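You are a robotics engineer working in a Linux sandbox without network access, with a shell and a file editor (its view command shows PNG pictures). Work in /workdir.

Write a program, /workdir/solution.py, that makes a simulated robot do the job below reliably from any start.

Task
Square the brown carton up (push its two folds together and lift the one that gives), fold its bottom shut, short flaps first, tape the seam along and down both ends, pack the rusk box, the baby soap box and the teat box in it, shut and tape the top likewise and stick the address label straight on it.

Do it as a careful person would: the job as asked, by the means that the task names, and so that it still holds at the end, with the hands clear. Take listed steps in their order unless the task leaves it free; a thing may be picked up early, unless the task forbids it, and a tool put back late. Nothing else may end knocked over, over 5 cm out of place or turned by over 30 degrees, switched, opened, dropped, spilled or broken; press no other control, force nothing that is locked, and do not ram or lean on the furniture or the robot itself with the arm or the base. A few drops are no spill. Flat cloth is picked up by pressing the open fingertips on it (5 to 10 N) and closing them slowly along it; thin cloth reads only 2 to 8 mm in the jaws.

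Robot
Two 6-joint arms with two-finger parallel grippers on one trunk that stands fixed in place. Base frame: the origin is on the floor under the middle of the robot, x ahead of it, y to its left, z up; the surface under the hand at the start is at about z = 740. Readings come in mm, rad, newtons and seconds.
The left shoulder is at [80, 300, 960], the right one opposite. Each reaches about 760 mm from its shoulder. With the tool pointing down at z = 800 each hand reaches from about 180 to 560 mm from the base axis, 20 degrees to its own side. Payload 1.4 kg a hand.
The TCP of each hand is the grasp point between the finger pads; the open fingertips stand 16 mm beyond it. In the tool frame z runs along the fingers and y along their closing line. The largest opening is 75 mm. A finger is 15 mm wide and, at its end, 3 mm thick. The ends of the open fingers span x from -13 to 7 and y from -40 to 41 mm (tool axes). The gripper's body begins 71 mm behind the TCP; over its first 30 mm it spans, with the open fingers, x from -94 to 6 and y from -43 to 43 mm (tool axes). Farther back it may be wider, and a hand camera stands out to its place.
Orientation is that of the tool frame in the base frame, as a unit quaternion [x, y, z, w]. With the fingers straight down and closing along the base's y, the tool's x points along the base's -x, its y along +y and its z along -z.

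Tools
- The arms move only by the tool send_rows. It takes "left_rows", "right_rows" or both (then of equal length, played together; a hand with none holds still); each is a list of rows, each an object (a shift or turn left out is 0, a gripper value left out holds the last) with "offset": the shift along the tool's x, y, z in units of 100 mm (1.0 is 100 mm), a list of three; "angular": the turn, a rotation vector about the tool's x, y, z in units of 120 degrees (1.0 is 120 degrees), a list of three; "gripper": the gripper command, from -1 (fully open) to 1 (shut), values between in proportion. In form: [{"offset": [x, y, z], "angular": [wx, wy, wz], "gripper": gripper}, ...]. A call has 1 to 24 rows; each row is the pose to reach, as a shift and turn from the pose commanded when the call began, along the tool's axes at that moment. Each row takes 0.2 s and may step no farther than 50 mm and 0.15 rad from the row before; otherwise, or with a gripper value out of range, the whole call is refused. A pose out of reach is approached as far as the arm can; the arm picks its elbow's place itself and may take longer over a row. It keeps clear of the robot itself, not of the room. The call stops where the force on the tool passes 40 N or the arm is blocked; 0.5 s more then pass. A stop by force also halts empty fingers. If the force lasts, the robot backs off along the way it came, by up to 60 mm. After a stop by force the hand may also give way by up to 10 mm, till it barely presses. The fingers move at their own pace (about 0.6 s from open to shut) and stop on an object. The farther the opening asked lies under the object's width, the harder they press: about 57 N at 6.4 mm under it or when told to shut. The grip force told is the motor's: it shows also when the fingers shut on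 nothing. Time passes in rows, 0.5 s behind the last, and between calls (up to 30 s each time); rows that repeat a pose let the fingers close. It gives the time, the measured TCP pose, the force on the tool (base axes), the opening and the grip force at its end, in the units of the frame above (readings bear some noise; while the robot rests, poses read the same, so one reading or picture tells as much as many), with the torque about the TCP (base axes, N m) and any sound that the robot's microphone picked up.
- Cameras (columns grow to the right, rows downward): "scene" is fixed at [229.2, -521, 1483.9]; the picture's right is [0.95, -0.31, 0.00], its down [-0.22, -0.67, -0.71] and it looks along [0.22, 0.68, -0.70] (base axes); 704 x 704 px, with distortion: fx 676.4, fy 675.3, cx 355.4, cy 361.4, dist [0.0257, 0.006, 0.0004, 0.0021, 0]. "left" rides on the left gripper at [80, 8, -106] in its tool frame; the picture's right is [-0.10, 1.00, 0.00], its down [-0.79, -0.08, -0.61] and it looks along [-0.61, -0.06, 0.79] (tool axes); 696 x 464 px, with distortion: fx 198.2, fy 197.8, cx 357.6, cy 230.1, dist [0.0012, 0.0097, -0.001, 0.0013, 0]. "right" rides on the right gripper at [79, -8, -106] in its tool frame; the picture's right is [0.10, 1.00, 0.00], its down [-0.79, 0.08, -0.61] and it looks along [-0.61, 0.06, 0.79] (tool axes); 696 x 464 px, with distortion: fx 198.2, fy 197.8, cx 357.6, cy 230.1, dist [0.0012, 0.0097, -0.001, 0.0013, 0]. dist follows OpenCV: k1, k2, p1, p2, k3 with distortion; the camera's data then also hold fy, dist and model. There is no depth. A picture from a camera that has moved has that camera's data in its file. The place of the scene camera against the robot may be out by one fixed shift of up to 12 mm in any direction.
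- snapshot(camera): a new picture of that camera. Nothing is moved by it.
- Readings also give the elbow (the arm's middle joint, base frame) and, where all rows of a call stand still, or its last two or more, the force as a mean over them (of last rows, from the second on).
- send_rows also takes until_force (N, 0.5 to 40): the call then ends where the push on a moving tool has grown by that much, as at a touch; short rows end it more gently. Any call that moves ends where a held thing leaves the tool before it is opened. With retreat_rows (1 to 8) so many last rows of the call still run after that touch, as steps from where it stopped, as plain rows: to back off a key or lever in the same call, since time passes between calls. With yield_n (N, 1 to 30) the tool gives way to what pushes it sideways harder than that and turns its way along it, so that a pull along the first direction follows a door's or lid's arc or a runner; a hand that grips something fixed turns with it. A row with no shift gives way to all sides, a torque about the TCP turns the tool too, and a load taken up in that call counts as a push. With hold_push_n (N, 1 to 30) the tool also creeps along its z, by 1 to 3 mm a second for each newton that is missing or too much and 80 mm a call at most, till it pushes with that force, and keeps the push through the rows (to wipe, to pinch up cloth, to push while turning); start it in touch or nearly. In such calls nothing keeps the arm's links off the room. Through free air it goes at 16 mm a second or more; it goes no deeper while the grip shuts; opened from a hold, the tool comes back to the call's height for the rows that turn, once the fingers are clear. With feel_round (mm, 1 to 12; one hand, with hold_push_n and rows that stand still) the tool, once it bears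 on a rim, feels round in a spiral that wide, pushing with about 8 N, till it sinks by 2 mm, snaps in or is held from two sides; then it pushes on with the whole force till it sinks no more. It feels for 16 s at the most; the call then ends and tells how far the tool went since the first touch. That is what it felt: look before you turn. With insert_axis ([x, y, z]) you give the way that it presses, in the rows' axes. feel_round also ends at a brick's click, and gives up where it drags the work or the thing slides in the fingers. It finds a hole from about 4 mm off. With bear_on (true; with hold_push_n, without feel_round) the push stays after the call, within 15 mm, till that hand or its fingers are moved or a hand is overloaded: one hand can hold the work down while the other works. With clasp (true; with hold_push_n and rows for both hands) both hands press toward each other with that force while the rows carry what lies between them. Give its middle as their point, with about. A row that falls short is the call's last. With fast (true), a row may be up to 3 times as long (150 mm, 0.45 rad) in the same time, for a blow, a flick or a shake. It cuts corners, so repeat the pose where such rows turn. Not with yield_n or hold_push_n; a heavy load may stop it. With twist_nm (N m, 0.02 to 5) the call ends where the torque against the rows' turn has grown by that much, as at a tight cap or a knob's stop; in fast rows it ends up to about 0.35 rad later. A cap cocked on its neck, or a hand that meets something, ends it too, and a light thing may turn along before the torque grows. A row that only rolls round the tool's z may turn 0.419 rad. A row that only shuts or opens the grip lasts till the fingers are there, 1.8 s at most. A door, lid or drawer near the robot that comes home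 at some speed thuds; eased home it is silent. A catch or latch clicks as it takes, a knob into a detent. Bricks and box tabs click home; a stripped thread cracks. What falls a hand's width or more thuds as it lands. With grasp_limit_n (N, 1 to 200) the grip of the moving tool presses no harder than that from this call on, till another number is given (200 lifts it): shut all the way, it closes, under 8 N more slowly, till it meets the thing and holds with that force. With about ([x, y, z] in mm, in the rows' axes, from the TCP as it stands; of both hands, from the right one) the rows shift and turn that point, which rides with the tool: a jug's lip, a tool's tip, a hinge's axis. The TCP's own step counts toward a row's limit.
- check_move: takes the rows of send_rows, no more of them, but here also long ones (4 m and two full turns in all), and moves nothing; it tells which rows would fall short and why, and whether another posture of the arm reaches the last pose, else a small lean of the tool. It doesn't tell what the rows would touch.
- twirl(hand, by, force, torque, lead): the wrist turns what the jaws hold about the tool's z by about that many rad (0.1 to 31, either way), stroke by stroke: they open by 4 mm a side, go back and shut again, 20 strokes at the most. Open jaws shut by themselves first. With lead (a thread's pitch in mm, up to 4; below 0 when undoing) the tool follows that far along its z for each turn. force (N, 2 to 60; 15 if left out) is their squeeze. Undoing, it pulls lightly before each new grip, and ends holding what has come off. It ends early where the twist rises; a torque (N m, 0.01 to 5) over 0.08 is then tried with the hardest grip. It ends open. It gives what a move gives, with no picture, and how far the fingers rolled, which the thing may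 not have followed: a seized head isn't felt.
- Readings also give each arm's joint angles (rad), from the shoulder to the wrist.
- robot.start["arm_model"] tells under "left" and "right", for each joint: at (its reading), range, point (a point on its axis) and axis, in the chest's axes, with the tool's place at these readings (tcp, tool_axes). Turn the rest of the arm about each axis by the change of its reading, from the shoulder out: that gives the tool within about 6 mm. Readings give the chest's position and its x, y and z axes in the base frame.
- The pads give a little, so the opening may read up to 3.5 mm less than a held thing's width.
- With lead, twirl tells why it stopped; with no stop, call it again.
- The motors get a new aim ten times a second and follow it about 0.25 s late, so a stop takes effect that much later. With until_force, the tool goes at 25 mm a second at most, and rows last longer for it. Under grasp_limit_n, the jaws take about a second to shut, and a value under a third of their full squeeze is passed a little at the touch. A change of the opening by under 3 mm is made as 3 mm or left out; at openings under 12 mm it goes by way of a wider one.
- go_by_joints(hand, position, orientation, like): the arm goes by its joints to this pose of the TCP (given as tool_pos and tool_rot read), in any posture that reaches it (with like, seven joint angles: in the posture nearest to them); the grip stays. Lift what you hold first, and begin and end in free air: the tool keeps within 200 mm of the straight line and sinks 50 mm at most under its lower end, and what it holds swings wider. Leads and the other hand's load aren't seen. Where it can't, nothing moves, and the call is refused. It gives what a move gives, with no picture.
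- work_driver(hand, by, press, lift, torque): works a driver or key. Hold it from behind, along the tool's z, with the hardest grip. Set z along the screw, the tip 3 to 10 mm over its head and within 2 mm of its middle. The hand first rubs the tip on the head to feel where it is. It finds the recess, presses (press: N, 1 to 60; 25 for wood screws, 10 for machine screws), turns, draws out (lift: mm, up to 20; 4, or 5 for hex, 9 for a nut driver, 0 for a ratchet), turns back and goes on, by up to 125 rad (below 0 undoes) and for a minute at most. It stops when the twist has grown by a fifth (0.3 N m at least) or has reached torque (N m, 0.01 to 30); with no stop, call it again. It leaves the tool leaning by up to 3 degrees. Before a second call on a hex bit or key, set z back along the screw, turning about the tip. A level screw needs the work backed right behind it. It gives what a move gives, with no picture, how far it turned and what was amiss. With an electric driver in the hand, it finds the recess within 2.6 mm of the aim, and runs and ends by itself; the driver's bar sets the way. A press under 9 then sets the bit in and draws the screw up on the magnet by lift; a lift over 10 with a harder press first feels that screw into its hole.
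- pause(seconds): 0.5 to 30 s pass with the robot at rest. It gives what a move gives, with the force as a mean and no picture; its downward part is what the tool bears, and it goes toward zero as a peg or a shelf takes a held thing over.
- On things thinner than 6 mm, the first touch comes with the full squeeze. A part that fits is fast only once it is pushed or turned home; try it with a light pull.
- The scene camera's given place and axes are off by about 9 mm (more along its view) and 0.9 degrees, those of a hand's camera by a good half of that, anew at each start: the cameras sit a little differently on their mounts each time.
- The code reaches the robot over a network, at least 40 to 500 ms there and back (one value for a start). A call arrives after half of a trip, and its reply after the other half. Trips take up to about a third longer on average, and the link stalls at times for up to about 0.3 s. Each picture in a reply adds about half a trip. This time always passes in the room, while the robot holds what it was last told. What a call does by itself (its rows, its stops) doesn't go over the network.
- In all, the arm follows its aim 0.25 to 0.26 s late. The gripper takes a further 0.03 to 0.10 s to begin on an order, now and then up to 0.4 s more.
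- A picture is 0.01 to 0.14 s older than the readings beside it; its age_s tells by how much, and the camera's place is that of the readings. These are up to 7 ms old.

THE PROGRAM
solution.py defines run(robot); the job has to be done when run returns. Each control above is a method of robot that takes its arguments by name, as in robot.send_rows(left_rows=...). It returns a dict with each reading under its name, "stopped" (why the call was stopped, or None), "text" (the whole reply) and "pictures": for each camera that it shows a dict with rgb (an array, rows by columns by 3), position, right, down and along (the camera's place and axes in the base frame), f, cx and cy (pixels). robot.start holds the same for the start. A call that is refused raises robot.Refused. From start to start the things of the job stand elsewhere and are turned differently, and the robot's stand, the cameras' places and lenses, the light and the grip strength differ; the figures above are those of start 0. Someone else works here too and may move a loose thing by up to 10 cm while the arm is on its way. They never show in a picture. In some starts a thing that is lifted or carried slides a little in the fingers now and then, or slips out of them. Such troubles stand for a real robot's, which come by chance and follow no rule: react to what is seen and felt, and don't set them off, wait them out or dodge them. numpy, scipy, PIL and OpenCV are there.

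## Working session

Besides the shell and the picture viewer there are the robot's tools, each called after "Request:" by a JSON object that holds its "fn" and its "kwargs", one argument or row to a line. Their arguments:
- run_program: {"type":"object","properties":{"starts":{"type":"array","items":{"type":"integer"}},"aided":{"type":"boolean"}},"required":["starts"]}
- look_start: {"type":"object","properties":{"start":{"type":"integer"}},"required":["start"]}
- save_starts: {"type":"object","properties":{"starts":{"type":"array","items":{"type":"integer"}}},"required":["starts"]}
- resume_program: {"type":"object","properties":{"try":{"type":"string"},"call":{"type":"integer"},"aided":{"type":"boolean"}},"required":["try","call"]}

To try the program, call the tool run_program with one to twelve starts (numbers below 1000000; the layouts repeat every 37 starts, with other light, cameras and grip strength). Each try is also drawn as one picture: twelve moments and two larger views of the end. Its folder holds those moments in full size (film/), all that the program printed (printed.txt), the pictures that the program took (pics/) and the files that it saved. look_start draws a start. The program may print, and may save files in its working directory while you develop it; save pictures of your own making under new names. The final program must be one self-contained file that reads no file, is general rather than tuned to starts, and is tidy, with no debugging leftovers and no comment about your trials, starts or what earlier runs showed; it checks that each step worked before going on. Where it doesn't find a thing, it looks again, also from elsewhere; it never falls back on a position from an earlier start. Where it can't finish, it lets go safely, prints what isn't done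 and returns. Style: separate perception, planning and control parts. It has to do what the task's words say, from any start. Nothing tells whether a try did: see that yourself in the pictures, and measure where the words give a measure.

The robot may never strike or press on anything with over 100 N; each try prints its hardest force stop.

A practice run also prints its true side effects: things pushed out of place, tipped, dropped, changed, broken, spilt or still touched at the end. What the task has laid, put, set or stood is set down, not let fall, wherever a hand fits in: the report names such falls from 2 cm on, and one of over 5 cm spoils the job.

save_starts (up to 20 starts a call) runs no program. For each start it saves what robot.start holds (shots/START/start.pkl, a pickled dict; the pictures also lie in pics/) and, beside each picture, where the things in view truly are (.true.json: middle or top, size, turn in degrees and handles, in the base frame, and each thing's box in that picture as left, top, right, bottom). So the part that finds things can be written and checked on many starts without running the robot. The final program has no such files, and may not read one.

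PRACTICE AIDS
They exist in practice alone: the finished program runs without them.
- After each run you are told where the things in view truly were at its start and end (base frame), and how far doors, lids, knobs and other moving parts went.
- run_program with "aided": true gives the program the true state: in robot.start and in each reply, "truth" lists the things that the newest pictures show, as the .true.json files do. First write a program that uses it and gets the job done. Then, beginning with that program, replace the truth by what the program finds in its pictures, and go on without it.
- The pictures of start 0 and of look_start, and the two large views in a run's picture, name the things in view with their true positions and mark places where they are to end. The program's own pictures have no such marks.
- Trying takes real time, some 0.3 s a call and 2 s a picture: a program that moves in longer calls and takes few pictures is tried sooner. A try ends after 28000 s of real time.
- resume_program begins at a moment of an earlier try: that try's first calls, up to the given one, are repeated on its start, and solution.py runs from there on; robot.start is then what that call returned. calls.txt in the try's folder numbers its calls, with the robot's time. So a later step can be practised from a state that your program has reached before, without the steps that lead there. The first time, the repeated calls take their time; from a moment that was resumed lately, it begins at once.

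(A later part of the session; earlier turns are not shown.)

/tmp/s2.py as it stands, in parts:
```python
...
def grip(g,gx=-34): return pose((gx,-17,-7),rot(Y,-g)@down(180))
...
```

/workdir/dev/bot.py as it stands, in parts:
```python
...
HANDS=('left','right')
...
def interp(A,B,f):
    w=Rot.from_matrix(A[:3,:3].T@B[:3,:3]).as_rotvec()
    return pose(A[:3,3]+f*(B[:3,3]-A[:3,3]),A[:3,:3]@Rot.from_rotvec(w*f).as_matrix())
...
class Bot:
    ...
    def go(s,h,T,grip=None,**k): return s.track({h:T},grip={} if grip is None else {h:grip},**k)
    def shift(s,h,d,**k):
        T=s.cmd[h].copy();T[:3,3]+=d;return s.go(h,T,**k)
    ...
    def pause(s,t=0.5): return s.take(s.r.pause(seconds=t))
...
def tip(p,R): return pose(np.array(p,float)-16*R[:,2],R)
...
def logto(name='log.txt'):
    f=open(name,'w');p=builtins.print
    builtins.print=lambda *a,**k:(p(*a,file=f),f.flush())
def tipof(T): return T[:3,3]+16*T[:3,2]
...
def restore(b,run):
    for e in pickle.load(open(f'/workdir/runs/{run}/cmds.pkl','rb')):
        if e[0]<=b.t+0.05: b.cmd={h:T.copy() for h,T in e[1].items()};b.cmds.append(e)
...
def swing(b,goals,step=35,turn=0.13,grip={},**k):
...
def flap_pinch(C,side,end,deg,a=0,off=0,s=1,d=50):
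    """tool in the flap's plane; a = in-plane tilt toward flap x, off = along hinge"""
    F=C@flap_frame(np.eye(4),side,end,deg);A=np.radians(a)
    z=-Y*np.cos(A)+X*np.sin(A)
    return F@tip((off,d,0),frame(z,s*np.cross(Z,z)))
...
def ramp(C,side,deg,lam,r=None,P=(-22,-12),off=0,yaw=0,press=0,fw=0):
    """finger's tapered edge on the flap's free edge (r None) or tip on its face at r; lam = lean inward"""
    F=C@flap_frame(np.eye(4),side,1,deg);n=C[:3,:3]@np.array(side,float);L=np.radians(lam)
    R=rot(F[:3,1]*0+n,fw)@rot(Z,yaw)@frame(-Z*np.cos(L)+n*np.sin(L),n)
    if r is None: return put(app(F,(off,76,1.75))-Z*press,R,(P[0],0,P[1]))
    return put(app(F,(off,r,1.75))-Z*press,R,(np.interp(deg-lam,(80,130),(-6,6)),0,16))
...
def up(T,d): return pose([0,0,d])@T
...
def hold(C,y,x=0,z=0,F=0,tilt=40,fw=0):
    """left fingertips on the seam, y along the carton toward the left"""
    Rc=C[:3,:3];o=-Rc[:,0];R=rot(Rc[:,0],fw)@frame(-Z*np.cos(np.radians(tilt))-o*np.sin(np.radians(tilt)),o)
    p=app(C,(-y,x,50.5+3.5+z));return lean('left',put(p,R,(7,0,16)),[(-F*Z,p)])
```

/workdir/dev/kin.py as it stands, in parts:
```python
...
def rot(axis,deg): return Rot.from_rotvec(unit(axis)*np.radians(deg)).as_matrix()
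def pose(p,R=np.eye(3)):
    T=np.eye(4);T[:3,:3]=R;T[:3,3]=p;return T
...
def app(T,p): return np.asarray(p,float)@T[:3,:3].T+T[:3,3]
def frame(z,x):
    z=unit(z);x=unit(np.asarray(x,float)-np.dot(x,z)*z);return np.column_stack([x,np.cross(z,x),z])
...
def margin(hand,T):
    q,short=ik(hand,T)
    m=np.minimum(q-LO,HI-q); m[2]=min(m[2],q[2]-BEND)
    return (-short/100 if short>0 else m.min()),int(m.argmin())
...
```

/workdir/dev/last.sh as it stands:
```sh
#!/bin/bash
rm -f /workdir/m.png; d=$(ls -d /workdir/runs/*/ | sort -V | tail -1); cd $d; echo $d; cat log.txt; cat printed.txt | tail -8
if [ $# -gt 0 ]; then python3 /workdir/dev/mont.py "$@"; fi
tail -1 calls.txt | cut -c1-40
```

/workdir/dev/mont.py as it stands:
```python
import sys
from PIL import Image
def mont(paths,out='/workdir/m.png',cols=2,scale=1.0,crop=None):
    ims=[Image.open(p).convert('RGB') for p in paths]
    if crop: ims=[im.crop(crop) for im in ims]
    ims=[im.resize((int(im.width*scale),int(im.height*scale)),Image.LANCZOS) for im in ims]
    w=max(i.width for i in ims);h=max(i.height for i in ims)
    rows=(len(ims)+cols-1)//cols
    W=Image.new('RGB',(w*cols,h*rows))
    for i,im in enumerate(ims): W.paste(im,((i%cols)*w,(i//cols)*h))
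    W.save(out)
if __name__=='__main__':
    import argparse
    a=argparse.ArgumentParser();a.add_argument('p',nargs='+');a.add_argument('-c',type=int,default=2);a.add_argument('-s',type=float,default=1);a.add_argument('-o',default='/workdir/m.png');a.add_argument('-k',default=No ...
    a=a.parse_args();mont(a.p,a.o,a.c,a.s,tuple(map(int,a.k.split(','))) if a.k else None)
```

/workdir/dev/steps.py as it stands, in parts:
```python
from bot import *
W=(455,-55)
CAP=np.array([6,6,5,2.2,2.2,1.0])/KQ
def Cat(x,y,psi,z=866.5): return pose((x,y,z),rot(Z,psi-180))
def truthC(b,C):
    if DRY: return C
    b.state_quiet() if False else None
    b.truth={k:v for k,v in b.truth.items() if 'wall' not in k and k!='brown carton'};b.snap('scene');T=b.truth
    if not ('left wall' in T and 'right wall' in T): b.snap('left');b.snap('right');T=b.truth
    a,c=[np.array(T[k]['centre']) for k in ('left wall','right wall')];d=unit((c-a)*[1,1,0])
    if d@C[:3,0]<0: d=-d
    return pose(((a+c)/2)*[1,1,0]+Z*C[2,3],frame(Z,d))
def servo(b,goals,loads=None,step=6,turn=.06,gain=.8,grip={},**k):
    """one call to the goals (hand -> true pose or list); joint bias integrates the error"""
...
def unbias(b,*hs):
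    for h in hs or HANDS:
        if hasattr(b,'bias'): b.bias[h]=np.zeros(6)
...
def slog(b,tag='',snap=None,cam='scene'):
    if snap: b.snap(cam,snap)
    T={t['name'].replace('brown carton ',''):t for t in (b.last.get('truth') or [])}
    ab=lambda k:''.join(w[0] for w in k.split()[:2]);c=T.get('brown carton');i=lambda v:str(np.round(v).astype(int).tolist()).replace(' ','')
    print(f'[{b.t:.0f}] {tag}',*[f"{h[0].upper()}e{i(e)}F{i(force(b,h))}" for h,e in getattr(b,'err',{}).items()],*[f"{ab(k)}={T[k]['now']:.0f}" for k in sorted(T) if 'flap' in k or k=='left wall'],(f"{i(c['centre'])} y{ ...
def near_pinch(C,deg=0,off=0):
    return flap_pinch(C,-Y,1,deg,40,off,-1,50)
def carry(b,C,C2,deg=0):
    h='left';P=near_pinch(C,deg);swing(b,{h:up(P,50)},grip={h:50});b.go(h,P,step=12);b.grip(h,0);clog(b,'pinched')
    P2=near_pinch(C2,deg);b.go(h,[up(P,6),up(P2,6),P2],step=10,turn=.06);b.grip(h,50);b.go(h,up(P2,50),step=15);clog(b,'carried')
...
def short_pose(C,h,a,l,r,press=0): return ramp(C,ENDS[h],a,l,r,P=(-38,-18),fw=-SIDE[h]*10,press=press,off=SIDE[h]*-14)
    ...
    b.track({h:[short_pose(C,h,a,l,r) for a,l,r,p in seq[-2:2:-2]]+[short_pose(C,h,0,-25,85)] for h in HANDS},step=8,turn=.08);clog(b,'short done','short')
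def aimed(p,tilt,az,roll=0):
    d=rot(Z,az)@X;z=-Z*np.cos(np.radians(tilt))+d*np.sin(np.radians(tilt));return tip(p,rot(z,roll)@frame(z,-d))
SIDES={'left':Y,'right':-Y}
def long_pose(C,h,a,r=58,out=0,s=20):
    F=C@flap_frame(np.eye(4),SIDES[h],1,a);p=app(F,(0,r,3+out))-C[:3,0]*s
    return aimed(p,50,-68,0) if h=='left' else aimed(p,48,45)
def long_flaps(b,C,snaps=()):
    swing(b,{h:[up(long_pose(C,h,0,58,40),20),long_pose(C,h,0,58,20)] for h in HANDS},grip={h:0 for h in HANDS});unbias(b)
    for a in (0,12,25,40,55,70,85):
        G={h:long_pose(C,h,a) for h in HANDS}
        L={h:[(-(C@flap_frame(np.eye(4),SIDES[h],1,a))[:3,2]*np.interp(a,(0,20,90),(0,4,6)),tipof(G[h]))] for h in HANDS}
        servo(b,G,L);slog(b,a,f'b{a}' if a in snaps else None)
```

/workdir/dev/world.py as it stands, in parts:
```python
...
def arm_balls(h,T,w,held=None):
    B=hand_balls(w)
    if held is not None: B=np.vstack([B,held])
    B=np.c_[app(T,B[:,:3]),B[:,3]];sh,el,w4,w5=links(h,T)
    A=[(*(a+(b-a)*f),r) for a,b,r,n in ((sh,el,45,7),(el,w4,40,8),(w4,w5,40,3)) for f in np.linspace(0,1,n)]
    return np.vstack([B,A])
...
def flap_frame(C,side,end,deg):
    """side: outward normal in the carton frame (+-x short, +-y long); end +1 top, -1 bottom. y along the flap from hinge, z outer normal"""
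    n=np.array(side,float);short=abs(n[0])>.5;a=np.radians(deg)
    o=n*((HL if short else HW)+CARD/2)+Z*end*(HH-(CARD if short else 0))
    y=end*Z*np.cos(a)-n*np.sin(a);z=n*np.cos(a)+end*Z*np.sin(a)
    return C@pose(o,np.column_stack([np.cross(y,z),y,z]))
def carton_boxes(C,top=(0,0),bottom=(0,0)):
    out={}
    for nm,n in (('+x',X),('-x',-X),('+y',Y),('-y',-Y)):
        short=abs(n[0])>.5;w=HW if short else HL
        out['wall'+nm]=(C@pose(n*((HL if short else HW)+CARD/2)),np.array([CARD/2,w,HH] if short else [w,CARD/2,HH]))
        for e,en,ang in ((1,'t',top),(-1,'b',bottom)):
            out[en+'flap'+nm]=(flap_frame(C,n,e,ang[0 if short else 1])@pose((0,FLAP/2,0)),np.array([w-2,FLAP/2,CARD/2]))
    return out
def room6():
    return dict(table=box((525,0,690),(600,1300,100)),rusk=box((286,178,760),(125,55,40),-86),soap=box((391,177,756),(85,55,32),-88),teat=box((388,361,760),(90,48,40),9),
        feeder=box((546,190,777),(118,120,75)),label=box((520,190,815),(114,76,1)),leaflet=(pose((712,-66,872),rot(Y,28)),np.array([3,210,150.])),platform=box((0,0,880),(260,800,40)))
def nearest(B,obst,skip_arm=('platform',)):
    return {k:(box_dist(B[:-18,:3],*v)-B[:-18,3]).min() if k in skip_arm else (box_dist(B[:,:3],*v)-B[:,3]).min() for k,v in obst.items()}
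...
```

View /workdir/m.png

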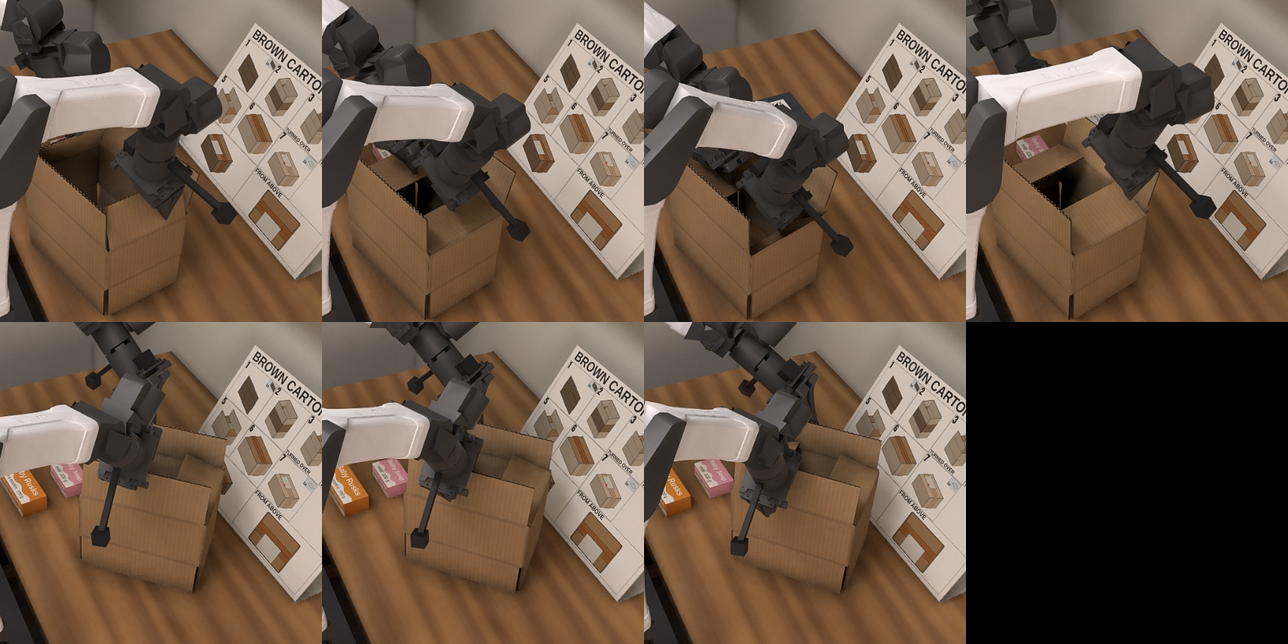

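```bash
cd /workdir
grep -n "" runs/041_start6/calls.txt | sed -n 92,108p | cut -c1-60
cat > solution.py <<'EOF'
import sys; sys.path.insert(0,'/workdir/dev')
from steps import *
def run(robot):
    logto();b=Bot(robot);restore(b,'041_start6')
    C=Cat(338.5,-101,106)
    def to(*seq):
        for a,l,r in seq:
            G={h:short_pose(C,h,a,l,r) for h in HANDS};servo(b,G,step=8,turn=.08,gain=.5 if a>100 else 0)
        slog(b,a)
    to((135,-26,55));b.pause(25);slog(b,'held');unbias(b);to((90,-30,55),(55,-25,55))
    for i in range(2): to((90,-30,55),(135,-26,55),(135,-26,55));unbias(b);to((90,-30,55),(55,-25,55))
    for a in (143,150,157): to((90,-30,55),(135,-26,55),(a,-21,55),(a,-21,55));unbias(b);to((100,-30,55),(55,-25,55))
EOF
```

```text
92:92 154.9 s send_rows
93:93 156.9 s send_rows
94:94 157.3 s snapshot
95:95 159.6 s send_rows
96:96 161.5 s send_rows
97:97 163.3 s send_rows
98:98 163.7 s snapshot
99:99 165.8 s send_rows
100:100 167.9 s send_rows
101:101 168.3 s snapshot
102:102 173.6 s send_rows
103:103 174.1 s snapshot
104:104 174.7 s snapshot
105:105 178.0 s send_rows
106:106 179.9 s send_rows
107:107 181.8 s send_rows
108:108 183.2 s send_rows
```

Request:
{"fn": "resume_program", "kwargs": {
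  "try": "041_start6",
  "call": 101,
  "aided": true
}}

```text
start 6: the program ran to its end; ended at 250 s after 32 calls; force stops 0; side effects: none; picture: runs/042_start6/film.png
truly, at the start (base frame, mm): brown carton middle [386.0, -45.0, 742.0], turned -90.0 degrees; rusk box middle [286.0, 178.0, 760.0], turned -86.0 degrees; brown carton inside top [341.0, -45.0, 818.0], turned -90.0 degrees; baby soap box middle [391.0, 177.0, 756.0], turned -88.0 degrees; teat box middle [388.0, 361.0, 760.0], turned -171.0 degrees; address label middle [520.0, 190.0, 815.0], turned -90.0 degrees; brown carton left bottom flap middle [301.0, -10.0, 748.0], turned to 0.0 degrees (shut 90.0, open 0.0); brown carton front bottom flap middle [297.0, -45.0, 742.0], turned to 0.0 degrees (shut 90.0, open 0.0); brown carton left wall middle [386.0, -10.0, 748.0], turned to 2.0 degrees (shut 90.0, open 0.0); brown carton back bottom flap middle [297.0, -195.0, 751.0], turned to 0.0 degrees (shut 90.0, open 0.0); brown carton back wall middle [386.0, -195.0, 751.0], turned to 178.0 degrees (shut 90.0, open 0.0); brown carton left top flap middle [471.0, -10.0, 748.0], turned to 0.0 degrees (shut 90.0, open 0.0); brown carton right bottom flap middle [301.0, -230.0, 744.0], turned to -0.0 degrees (shut 90.0, open 0.0); brown carton front top flap middle [475.0, -45.0, 742.0], turned to 0.0 degrees (shut 90.0, open 0.0); brown carton right wall middle [386.0, -230.0, 744.0], turned to 2.0 degrees (shut 90.0, open 0.0); label feeder middle [546.0, 190.0, 777.0], turned -90.0 degrees
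truly, at the end (base frame, mm): brown carton middle [264.0, -119.0, 866.0], turned -74.0 degrees; rusk box middle [286.0, 178.0, 760.0], turned -86.0 degrees; brown carton inside top [338.0, -98.0, 911.0], turned -74.0 degrees; baby soap box middle [391.0, 177.0, 756.0], turned -88.0 degrees; teat box middle [388.0, 361.0, 760.0], turned -171.0 degrees; brown carton right bottom flap middle [361.0, -172.0, 909.0], turned to 96.1 degrees (shut 90.0, open 0.0); brown carton left bottom flap middle [318.0, -31.0, 909.0], turned to 95.7 degrees (shut 90.0, open 0.0); brown carton right wall middle [370.0, -209.0, 866.0], turned to 87.4 degrees (shut 90.0, open 0.0); brown carton left wall middle [309.0, 6.0, 866.0], turned to 87.4 degrees (shut 90.0, open 0.0); brown carton back bottom flap middle [423.0, -81.0, 954.0], turned to -14.6 degrees (shut 90.0, open 0.0); brown carton front bottom flap middle [264.0, -119.0, 955.0], turned to -1.4 degrees (shut 90.0, open 0.0); brown carton back wall middle [414.0, -84.0, 866.0], turned to 92.6 degrees (shut 90.0, open 0.0); brown carton right top flap middle [370.0, -209.0, 782.0], turned to -0.0 degrees (shut 90.0, open 0.0); brown carton left top flap middle [309.0, 6.0, 782.0], turned to 1.0 degrees (shut 90.0, open 0.0); brown carton back top flap middle [413.0, -84.0, 778.0], turned to 0.8 degrees (shut 90.0, open 0.0); brown carton front top flap middle [265.0, -119.0, 778.0], turned to 0.8 degrees (shut 90.0, open 0.0)
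truly, parts that move: brown carton left bottom flap turns from 90 (shut) to 0 (open) degrees: 0 at the start, -1.4 to 154.8 on the way, 95.7 at the end; brown carton front bottom flap turns from 90 (shut) to 0 (open) degrees: 0 at the start, -3 to 1.2 on the way, -1.4 at the end; brown carton left wall turns from 90 (shut) to 0 (open) degrees: 2 at the start, 2 to 87.4 on the way, 87.4 at the end; brown carton back bottom flap turns from 90 (shut) to 0 (open) degrees: 0 at the start, -14.6 to 0 on the way, -14.6 at the end; brown carton back wall turns from 90 (shut) to 0 (open) degrees: 178 at the start, 92.6 to 178 on the way, 92.6 at the end; brown carton left top flap turns from 90 (shut) to 0 (open) degrees: 0 at the start, 0 to 1.1 on the way, 1 at the end; brown carton right bottom flap turns from 90 (shut) to 0 (open) degrees: -0 at the start, -0 to 156.1 on the way, 96.1 at the end; brown carton front top flap turns from 90 (shut) to 0 (open) degrees: 0 at the start, 0 to 1.1 on the way, 0.8 at the end
```

```bash
cd /workdir; dev/last.sh
```

```text
/workdir/runs/042_start6/
[170] 135 Le[3,-7,3]F[-1,2,0] Re[-1,5,2]F[0,-2,-1] bb=-15 bt=1 fb=-2 lb=131 lt=1 lw=87 rb=135 rt=-0 [264,-119,866] y-74 t90
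[196] held Le[3,-7,3]F[-1,2,0] Re[-1,5,2]F[0,-2,-1] bb=-15 bt=1 fb=-2 lb=131 lt=1 lw=87 rb=135 rt=-0 [264,-119,866] y-74 t90
[200] 55 Le[0,-2,1]F[0,0,-1] Re[0,2,-1]F[0,-1,2] bb=-15 bt=1 fb=-2 lb=78 lt=1 lw=87 rb=80 rt=-0 [264,-119,866] y-74 t90
[204] 135 Le[3,-6,3]F[-1,2,-1] Re[-1,4,1]F[1,-2,-2] bb=-15 bt=1 fb=-2 lb=131 lt=1 lw=87 rb=134 rt=-0 [264,-119,866] y-74 t90
[208] 55 Le[0,-1,-1]F[0,1,2] Re[-1,3,0]F[0,-1,1] bb=-15 bt=1 fb=-2 lb=78 lt=1 lw=87 rb=80 rt=-0 [264,-119,866] y-74 t90
[213] 135 Le[3,-6,3]F[0,1,-2] Re[0,4,2]F[1,-2,-3] bb=-15 bt=1 fb=-2 lb=132 lt=1 lw=87 rb=134 rt=-0 [264,-119,866] y-74 t90
[217] 55 Le[-1,0,-1]F[0,1,1] Re[-1,2,1]F[0,0,-1] bb=-15 bt=1 fb=-2 lb=78 lt=1 lw=87 rb=80 rt=-0 [264,-119,866] y-74 t90
[224] 143 Le[2,-3,0]F[-1,2,0] Re[0,3,1]F[1,-2,-4] bb=-15 bt=1 fb=-2 lb=142 lt=1 lw=87 rb=144 rt=-0 [264,-119,866] y-74 t90
[228] 55 Le[-1,-2,0]F[0,0,0] Re[0,1,0]F[0,-1,1] bb=-15 bt=1 fb=-2 lb=82 lt=1 lw=87 rb=84 rt=-0 [264,-119,866] y-74 t90
[234] 150 Le[2,-4,2]F[0,2,-3] Re[0,3,1]F[1,-2,-3] bb=-15 bt=1 fb=-2 lb=147 lt=1 lw=87 rb=151 rt=-0 [264,-119,866] y-74 t90
[239] 55 Le[0,-1,-1]F[0,1,1] Re[-1,2,-1]F[0,-1,2] bb=-15 bt=1 fb=-2 lb=86 lt=1 lw=87 rb=89 rt=-0 [264,-119,866] y-74 t90
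[245] 157 Le[2,-5,1]F[-1,3,-1] Re[-1,3,1]F[2,-2,-5] bb=-15 bt=1 fb=-1 lb=155 lt=1 lw=87 rb=156 rt=-0 [264,-119,866] y-74 t90
[250] 55 Le[0,-1,-1]F[0,1,2] Re[0,2,0]F[0,-1,2] bb=-15 bt=1 fb=-1 lb=96 lt=1 lw=87 rb=96 rt=-0 [264,-119,866] y-74 t90
133 250.0 s send_rows
```

```bash
cd /workdir
cat > /tmp/s6.py <<'EOF'
import sys; sys.path.insert(0,'/workdir/dev')
from steps import *
import itertools
W=(435,-45);psi=138
def clear(h,T,ob,w=0):
    B=arm_balls(h,T,w);return min(nearest(B,ob,()).values())
seq=[(-8,-10,None),(22,-15,None),(45,-22,58),(92,-25,52)]
R=[]
for fw,yaw,off,dl in itertools.product((10,20,30),(0,-15,-30,-45),(0,10,20),(0,8)):
    m=9;cl=99
    for zc in (866.5,797):
        C=Cat(*W,psi,zc);ob={k:v for k,v in carton_boxes(C).items() if k in('tflap+y','tflap-y')}
        for a,l,r in seq:
            T=ramp(C,X,a,l+dl,r,P=(-38,-18),fw=fw,yaw=yaw,off=off);m=min(m,margin('right',T)[0]);cl=min(cl,clear('right',T,ob))
        cA=clear('right',T,{k:v for k,v in carton_boxes(C,top=(90,55)).items() if k=='tflap+y'})
    R.append((round(min(m*50,cl,cA+5)),round(float(m),2),round(cl),round(cA),fw,yaw,off,dl))
R.sort(reverse=True);print('R short',*R[:8],sep='\n')
for a,s in itertools.product((-55,-65,-75),(1,-1)):
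    print('L A',a,s,[[round(float(margin('left',flap_pinch(Cat(*W,psi,zc),Y,1,d,a,88,s,58))[0]),2) for d in (0,40,80)] for zc in (866.5,797)],
      [round(clear('left',flap_pinch(Cat(*W,psi),Y,1,d,a,88,s,58),{k:v for k,v in carton_boxes(Cat(*W,psi),top=(90,0)).items() if k!='tflap+y'},3.5)) for d in (0,40,60,70,80)])
for fw in (-15,0,15):
  print('R B',fw,[[round(float(margin('right',ramp(Cat(*W,psi,zc),-Y,a,l,r,P=(-38,-18),fw=fw,off=30))[0]),2) for a,l,r in seq] for zc in (866.5,797)])
EOF
python3 /tmp/s6.py
```

```text
R short
(6, 0.27, 6, 4, 30, -15, 20, 8)
(5, 0.43, 5, 1, 20, -45, 20, 0)
(5, 0.26, 5, 0, 20, -15, 20, 8)
(5, 0.22, 5, 6, 30, -15, 20, 0)
(5, 0.09, 9, 2, 10, -45, 10, 0)
(4, 0.53, 4, 4, 30, -30, 20, 8)
(4, 0.38, 4, 5, 20, -45, 10, 8)
(4, 0.25, 4, 24, 30, -15, 0, 8)
L A -55 1 [[0.92, 0.74, 0.34], [0.73, 0.61, 0.07]] [53, 23, -2, -2, 0]
L A -55 -1 [[-0.92, -0.5, 0.05], [-0.92, -0.5, -0.3]] [52, 38, 22, 14, 4]
L A -65 1 [[0.71, 0.56, 0.14], [0.55, 0.44, -0.16]] [52, 34, 11, 12, 3]
L A -65 -1 [[-0.96, -0.42, -0.12], [-0.96, -0.42, -0.47]] [51, 34, 19, 12, 5]
L A -75 1 [[0.53, 0.41, -0.02], [0.4, 0.29, -0.35]] [51, 39, 22, 12, 2]
L A -75 -1 [[-1.0, -0.38, -0.23], [-1.0, -0.38, -0.57]] [43, 30, 16, 9, 4]
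R B -15 [[0.23, 0.32, 0.39, 0.6], [0.49, 0.58, 0.66, 0.85]]
R B 0 [[0.37, 0.46, 0.54, 0.75], [0.64, 0.72, 0.81, 1.0]]
R B 15 [[0.5, 0.59, 0.68, 0.88], [0.77, 0.86, 0.95, 1.14]]
```

```bash
cd /workdir; cat > /tmp/s7.py <<'EOF'
import sys; sys.path.insert(0,'/workdir/dev')
from steps import *
import itertools
W=(435,-45);psi=138
def clear(h,T,ob,w=0):
    B=arm_balls(h,T,w);return min(nearest(B,ob,()).values())
R=[]
OB={zc:{**{k:v for k,v in carton_boxes(Cat(*W,psi,zc)).items() if k in('tflap+y','tflap-y')},'a':carton_boxes(Cat(*W,psi,zc),top=(90,30))['tflap+y'],'b':carton_boxes(Cat(*W,psi,zc),top=(90,58))['tflap+y']} for zc in (866.5,797)}
for tilt,az,roll,r,off in itertools.product((15,25,35,45),range(40,141,15),range(-45,46,15),(30,45),(-15,0,15)):
    m=9;cl=99
    for zc in (866.5,797):
        C=Cat(*W,psi,zc);T=aimed(app(C@flap_frame(np.eye(4),X,1,92),(off,r,2)),tilt,az,roll);m=min(m,margin('right',T)[0])
        if m<.15: break
        cl=min(cl,clear('right',T,OB[zc]))
    if m>.15:R.append((round(min(m*70,cl)),round(float(m),2),round(cl),tilt,az,roll,r,off))
R.sort(reverse=True);print(*R[:8],sep='\n');print(*[r for r in R if r[6]==45][:4],sep='\n')
EOF
python3 /tmp/s7.py
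```

```text
(15, 0.66, 15, 25, 55, 15, 45, -15)
(15, 0.63, 15, 25, 55, 15, 30, -15)
(15, 0.44, 15, 35, 85, 45, 30, -15)
(14, 0.72, 14, 25, 40, 0, 30, -15)
(14, 0.53, 14, 25, 70, 30, 45, -15)
(14, 0.49, 14, 35, 85, 45, 45, -15)
(14, 0.49, 14, 25, 70, 30, 30, -15)
(14, 0.48, 14, 25, 70, 45, 30, -15)
(15, 0.66, 15, 25, 55, 15, 45, -15)
(14, 0.53, 14, 25, 70, 30, 45, -15)
(14, 0.49, 14, 35, 85, 45, 45, -15)
(13, 0.75, 13, 25, 40, -15, 45, -15)
```

```bash
cd /workdir; python3 - <<'EOF'
s=open('dev/steps.py').read()
s=s.replace("W=(455,-55)","W=(435,-45);PSI=138")
s=s[:s.index("ENDS={")]+'''def aimed(p,tilt,az,roll=0):
    d=rot(Z,az)@X;z=-Z*np.cos(np.radians(tilt))+d*np.sin(np.radians(tilt));return tip(p,rot(z,roll)@frame(z,-d))
def back(T,d): return T@pose((0,0,-d))
def flap(C,side,a): return C@flap_frame(np.eye(4),side,1,a)
def psi_of(C): return np.degrees(np.arctan2(-C[1,0],-C[0,0]))
def near_short(C,a,r=50): return ramp(C,-X,a,np.interp(a,(0,45,90,135,165),(-10,-20,-28,-26,-15)),r,off=6)
def far_short(C,a,r=50): return aimed(app(flap(C,X,a),(-10,r,3+5*np.clip(1-a/60,0,1))),25,psi_of(C)-78,15)
def near_long(C,a,r=52): return ramp(C,-Y,a,np.interp(a,(0,45,90),(-10,-20,-25)),r,off=30)
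def far_long(C,a): return flap_pinch(C,Y,1,a,-58,86,1,58)
def push(C,side,a,T,M):
    return [(-flap(C,side,max(a,30))[:3,2]*M/52*np.interp(a,(-20,10,90,160),(0,.6,1,1.2)),tipof(T))]
def fold_short(b,C,snaps=()):
    G=lambda a:{'left':near_short(C,a),'right':far_short(C,a)}
    swing(b,{h:[up(T,40),T] for h,T in G(-40).items()},grip={h:0 for h in HANDS});unbias(b)
    for a in (-20,-5,12,30,50,70,92):
        g=G(a);servo(b,g,{'left':push(C,-X,a,g['left'],210),'right':push(C,X,a,g['right'],210)},gain=.7);slog(b,a,f'a{a}' if a in snaps else None)
    for a in (115,140,163):
        T=near_short(C,a,55);servo(b,{'left':T},{'left':push(C,-X,a,T,210)},gain=.7);slog(b,a,f'a{a}' if a in snaps else None)
    unbias(b,'left');b.go('left',[near_short(C,a,55) for a in (140,115,90,60)]+[up(near_short(C,0,70),30)],step=10,turn=.1);slog(b,'short','short')
def fold_long(b,C,snaps=()):
    P=far_long(C,0);swing(b,{'left':[up(back(P,70),20),back(P,55)]},grip={'left':45});b.go('left',P,step=12);b.grip('left',0);slog(b,'pinched')
    b.go('left',[far_long(C,a) for a in (15,30,45,58)],turn=.08);slog(b,'A58','A58')
    T=far_short(C,92);unbias(b,'right');b.go('right',[up(T,12),up(T,45)-pose(C[:3,1]*15)+np.eye(4),up(T,100)-pose(C[:3,1]*25)+np.eye(4)],step=12)
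    b.go('left',far_long(C,72),turn=.08);slog(b,'A72')
    swing(b,{'right':[up(near_long(C,-40),45),near_long(C,-40)]})
    for a in (-20,-5,12,30,50,70,88):
        T=near_long(C,a);servo(b,{'right':T},{'right':push(C,-Y,a,T,320)},gain=.7);slog(b,a,f'b{a}' if a in snaps else None)
    b.go('left',[far_long(C,a) for a in (55,38)],turn=.08);b.grip('left',25);b.go('left',back(far_long(C,38),60),step=15);slog(b,'A free')
    swing(b,{'left':hold(C,60,6,70)},grip={'left':75});b.go('left',[hold(C,60,6,30,4),hold(C,60,0,0,9)],step=6);slog(b,'landed','land')
    unbias(b);T=near_long(C,88);b.go('left',hold(C,60,0,0,14),grip=66,step=6);b.go('right',up(T,60),step=15);slog(b,'held','held')
'''
s=s.replace("h='left';P=near_pinch(C,deg);swing(b,{h:up(P,50)},grip={h:50})","h='left';P=near_pinch(C,deg);swing(b,{h:[up(back(P,110),70),up(P,50)]},grip={h:50})")
open('dev/steps.py','w').write(s)
EOF
cat > solution.py <<'EOF'
import sys; sys.path.insert(0,'/workdir/dev')
from steps import *
def run(robot):
    logto();b=Bot(robot);restore(b,'028_start6')
    C=Cat(368,-35,88);b.obst.update(carton_boxes(C));print(b.cmd['left'][:3,3])
    swing(b,{'right':tip((450,-280,1010),frame((0.3,0.5,-0.7),-Y))},grip={'right':50})
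    b.shift('left',[0,0,170]);b.obst=room6()
    C2=Cat(*W,PSI);carry(b,C,C2);C=truthC(b,C2);print(C[:3,3],C[:3,0])
    b.obst.update(carton_boxes(C));del b.obst['tflap+x'],b.obst['tflap-x']
    fold_short(b,C,(12,92,163))
    del b.obst['tflap+y'],b.obst['tflap-y']
    fold_long(b,C,(12,88))
EOF
python3 dev/dry.py 028_start6 80; cat /tmp/dry/log.txt | head -1
```

```text
    try: runpy.run_path('/workdir/solution.py')['run'](f);P('dry ok t',round(f.t),'lowest margin',round(f.low,3))
  File "/workdir/solution.py", line 7, in run
    if m[i][0]<0: raise RuntimeError(f'out of reach {h} {i} {m[i]} {p[i][:3,3]} {np.degrees(ik(h,p[i])[0])}')
RuntimeError: out of reach left 5 (np.float64(-0.23551602999075327), 3) [ 300.  200. 1086.] [ 19.4  11.6  66.9 101.5  90.   19.4]

[300. 200. 916.]
```

```bash
cd /workdir; ls; echo ------; cat solution.py; echo ------; cat dev/steps.py
```

```text
dev
m1.png
m2.png
pics
runs
shots
solution.py
start0
------
import sys; sys.path.insert(0,'/workdir/dev')
from steps import *
def run(robot):
    logto();b=Bot(robot);restore(b,'028_start6')
    C=Cat(368,-35,88);b.obst.update(carton_boxes(C));print(b.cmd['left'][:3,3])
    swing(b,{'right':tip((450,-280,1010),frame((0.3,0.5,-0.7),-Y))},grip={'right':50})
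    b.shift('left',[0,0,170]);b.obst=room6()
    C2=Cat(*W,PSI);carry(b,C,C2);C=truthC(b,C2);print(C[:3,3],C[:3,0])
    b.obst.update(carton_boxes(C));del b.obst['tflap+x'],b.obst['tflap-x']
    fold_short(b,C,(12,92,163))
    del b.obst['tflap+y'],b.obst['tflap-y']
    fold_long(b,C,(12,88))
------
from bot import *
W=(435,-45);PSI=138
CAP=np.array([6,6,5,2.2,2.2,1.0])/KQ
def Cat(x,y,psi,z=866.5): return pose((x,y,z),rot(Z,psi-180))
def truthC(b,C):
    if DRY: return C
    b.state_quiet() if False else None
    b.truth={k:v for k,v in b.truth.items() if 'wall' not in k and k!='brown carton'};b.snap('scene');T=b.truth
    if not ('left wall' in T and 'right wall' in T): b.snap('left');b.snap('right');T=b.truth
    a,c=[np.array(T[k]['centre']) for k in ('left wall','right wall')];d=unit((c-a)*[1,1,0])
    if d@C[:3,0]<0: d=-d
    return pose(((a+c)/2)*[1,1,0]+Z*C[2,3],frame(Z,d))
def servo(b,goals,loads=None,step=6,turn=.06,gain=.8,grip={},**k):
    """one call to the goals (hand -> true pose or list); joint bias integrates the error"""
    if not hasattr(b,'bias'): b.bias={h:np.zeros(6) for h in HANDS}
    cmd={}
    for h,Ts in goals.items():
        Ts=Ts if isinstance(Ts,list) else [Ts];out=[]
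        for T in Ts:
            q=ik(h,T)[0]
            if margin(h,T)[0]<0: raise RuntimeError(f'out of reach servo {h} {margin(h,T)}')
            ff=sum(jac(h,q,np.asarray(p,float))[:3].T@np.asarray(F,float)/1000 for F,p in loads[h])/KQ if loads and h in loads else 0
            out.append(fk(h,q+np.clip(ff+b.bias[h],-CAP,CAP))[0])
        cmd[h]=out
    r=b.track(cmd,step=step,turn=turn,grip=grip,**k);b.err={}
    for h,Ts in goals.items():
        T=Ts[-1] if isinstance(Ts,list) else Ts;b.err[h]=tipof(b.read[h])-tipof(T)
        if not DRY: b.bias[h]=np.clip(b.bias[h]+gain*(ik(h,T)[0]-ik(h,b.read[h])[0]),-CAP,CAP)
    return r
def unbias(b,*hs):
    for h in hs or HANDS:
        if hasattr(b,'bias'): b.bias[h]=np.zeros(6)
def force(b,h):
    q=ik(h,b.read[h])[0];J=jac(h,q,tipof(b.read[h]))[:3].T/1000;tau=(ik(h,b.cmd[h])[0]-q)*KQ;w=1/np.array([1,1,1,.15,.15,.15])
    return np.linalg.lstsq(J*w[:,None],tau*w,rcond=None)[0]
def slog(b,tag='',snap=None,cam='scene'):
    if snap: b.snap(cam,snap)
    T={t['name'].replace('brown carton ',''):t for t in (b.last.get('truth') or [])}
    ab=lambda k:''.join(w[0] for w in k.split()[:2]);c=T.get('brown carton');i=lambda v:str(np.round(v).astype(int).tolist()).replace(' ','')
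    print(f'[{b.t:.0f}] {tag}',*[f"{h[0].upper()}e{i(e)}F{i(force(b,h))}" for h,e in getattr(b,'err',{}).items()],*[f"{ab(k)}={T[k]['now']:.0f}" for k in sorted(T) if 'flap' in k or k=='left wall'],(f"{i(c['centre'])} y{c['yaw']:.0f} t{c['tilt']}" if c else ''),*[l for l in b.last['text'].split('\n') if l.startswith('heard')])
def near_pinch(C,deg=0,off=0):
    return flap_pinch(C,-Y,1,deg,40,off,-1,50)
def carry(b,C,C2,deg=0):
    h='left';P=near_pinch(C,deg);swing(b,{h:[up(back(P,110),70),up(P,50)]},grip={h:50});b.go(h,P,step=12);b.grip(h,0);clog(b,'pinched')
    P2=near_pinch(C2,deg);b.go(h,[up(P,6),up(P2,6),P2],step=10,turn=.06);b.grip(h,50);b.go(h,up(P2,50),step=15);clog(b,'carried')
def aimed(p,tilt,az,roll=0):
    d=rot(Z,az)@X;z=-Z*np.cos(np.radians(tilt))+d*np.sin(np.radians(tilt));return tip(p,rot(z,roll)@frame(z,-d))
def back(T,d): return T@pose((0,0,-d))
def flap(C,side,a): return C@flap_frame(np.eye(4),side,1,a)
def psi_of(C): return np.degrees(np.arctan2(-C[1,0],-C[0,0]))
def near_short(C,a,r=50): return ramp(C,-X,a,np.interp(a,(0,45,90,135,165),(-10,-20,-28,-26,-15)),r,off=6)
def far_short(C,a,r=50): return aimed(app(flap(C,X,a),(-10,r,3+5*np.clip(1-a/60,0,1))),25,psi_of(C)-78,15)
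def near_long(C,a,r=52): return ramp(C,-Y,a,np.interp(a,(0,45,90),(-10,-20,-25)),r,off=30)
def far_long(C,a): return flap_pinch(C,Y,1,a,-58,86,1,58)
def push(C,side,a,T,M):
    return [(-flap(C,side,max(a,30))[:3,2]*M/52*np.interp(a,(-20,10,90,160),(0,.6,1,1.2)),tipof(T))]
def fold_short(b,C,snaps=()):
    G=lambda a:{'left':near_short(C,a),'right':far_short(C,a)}
    swing(b,{h:[up(T,40),T] for h,T in G(-40).items()},grip={h:0 for h in HANDS});unbias(b)
    for a in (-20,-5,12,30,50,70,92):
        g=G(a);servo(b,g,{'left':push(C,-X,a,g['left'],210),'right':push(C,X,a,g['right'],210)},gain=.7);slog(b,a,f'a{a}' if a in snaps else None)
    for a in (115,140,163):
        T=near_short(C,a,55);servo(b,{'left':T},{'left':push(C,-X,a,T,210)},gain=.7);slog(b,a,f'a{a}' if a in snaps else None)
    unbias(b,'left');b.go('left',[near_short(C,a,55) for a in (140,115,90,60)]+[up(near_short(C,0,70),30)],step=10,turn=.1);slog(b,'short','short')
def fold_long(b,C,snaps=()):
    P=far_long(C,0);swing(b,{'left':[up(back(P,70),20),back(P,55)]},grip={'left':45});b.go('left',P,step=12);b.grip('left',0);slog(b,'pinched')
    b.go('left',[far_long(C,a) for a in (15,30,45,58)],turn=.08);slog(b,'A58','A58')
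    T=far_short(C,92);unbias(b,'right');b.go('right',[up(T,12),up(T,45)-pose(C[:3,1]*15)+np.eye(4),up(T,100)-pose(C[:3,1]*25)+np.eye(4)],step=12)
    b.go('left',far_long(C,72),turn=.08);slog(b,'A72')
    swing(b,{'right':[up(near_long(C,-40),45),near_long(C,-40)]})
    for a in (-20,-5,12,30,50,70,88):
        T=near_long(C,a);servo(b,{'right':T},{'right':push(C,-Y,a,T,320)},gain=.7);slog(b,a,f'b{a}' if a in snaps else None)
    b.go('left',[far_long(C,a) for a in (55,38)],turn=.08);b.grip('left',25);b.go('left',back(far_long(C,38),60),step=15);slog(b,'A free')
    swing(b,{'left':hold(C,60,6,70)},grip={'left':75});b.go('left',[hold(C,60,6,30,4),hold(C,60,0,0,9)],step=6);slog(b,'landed','land')
    unbias(b);T=near_long(C,88);b.go('left',hold(C,60,0,0,14),grip=66,step=6);b.go('right',up(T,60),step=15);slog(b,'held','held')
```

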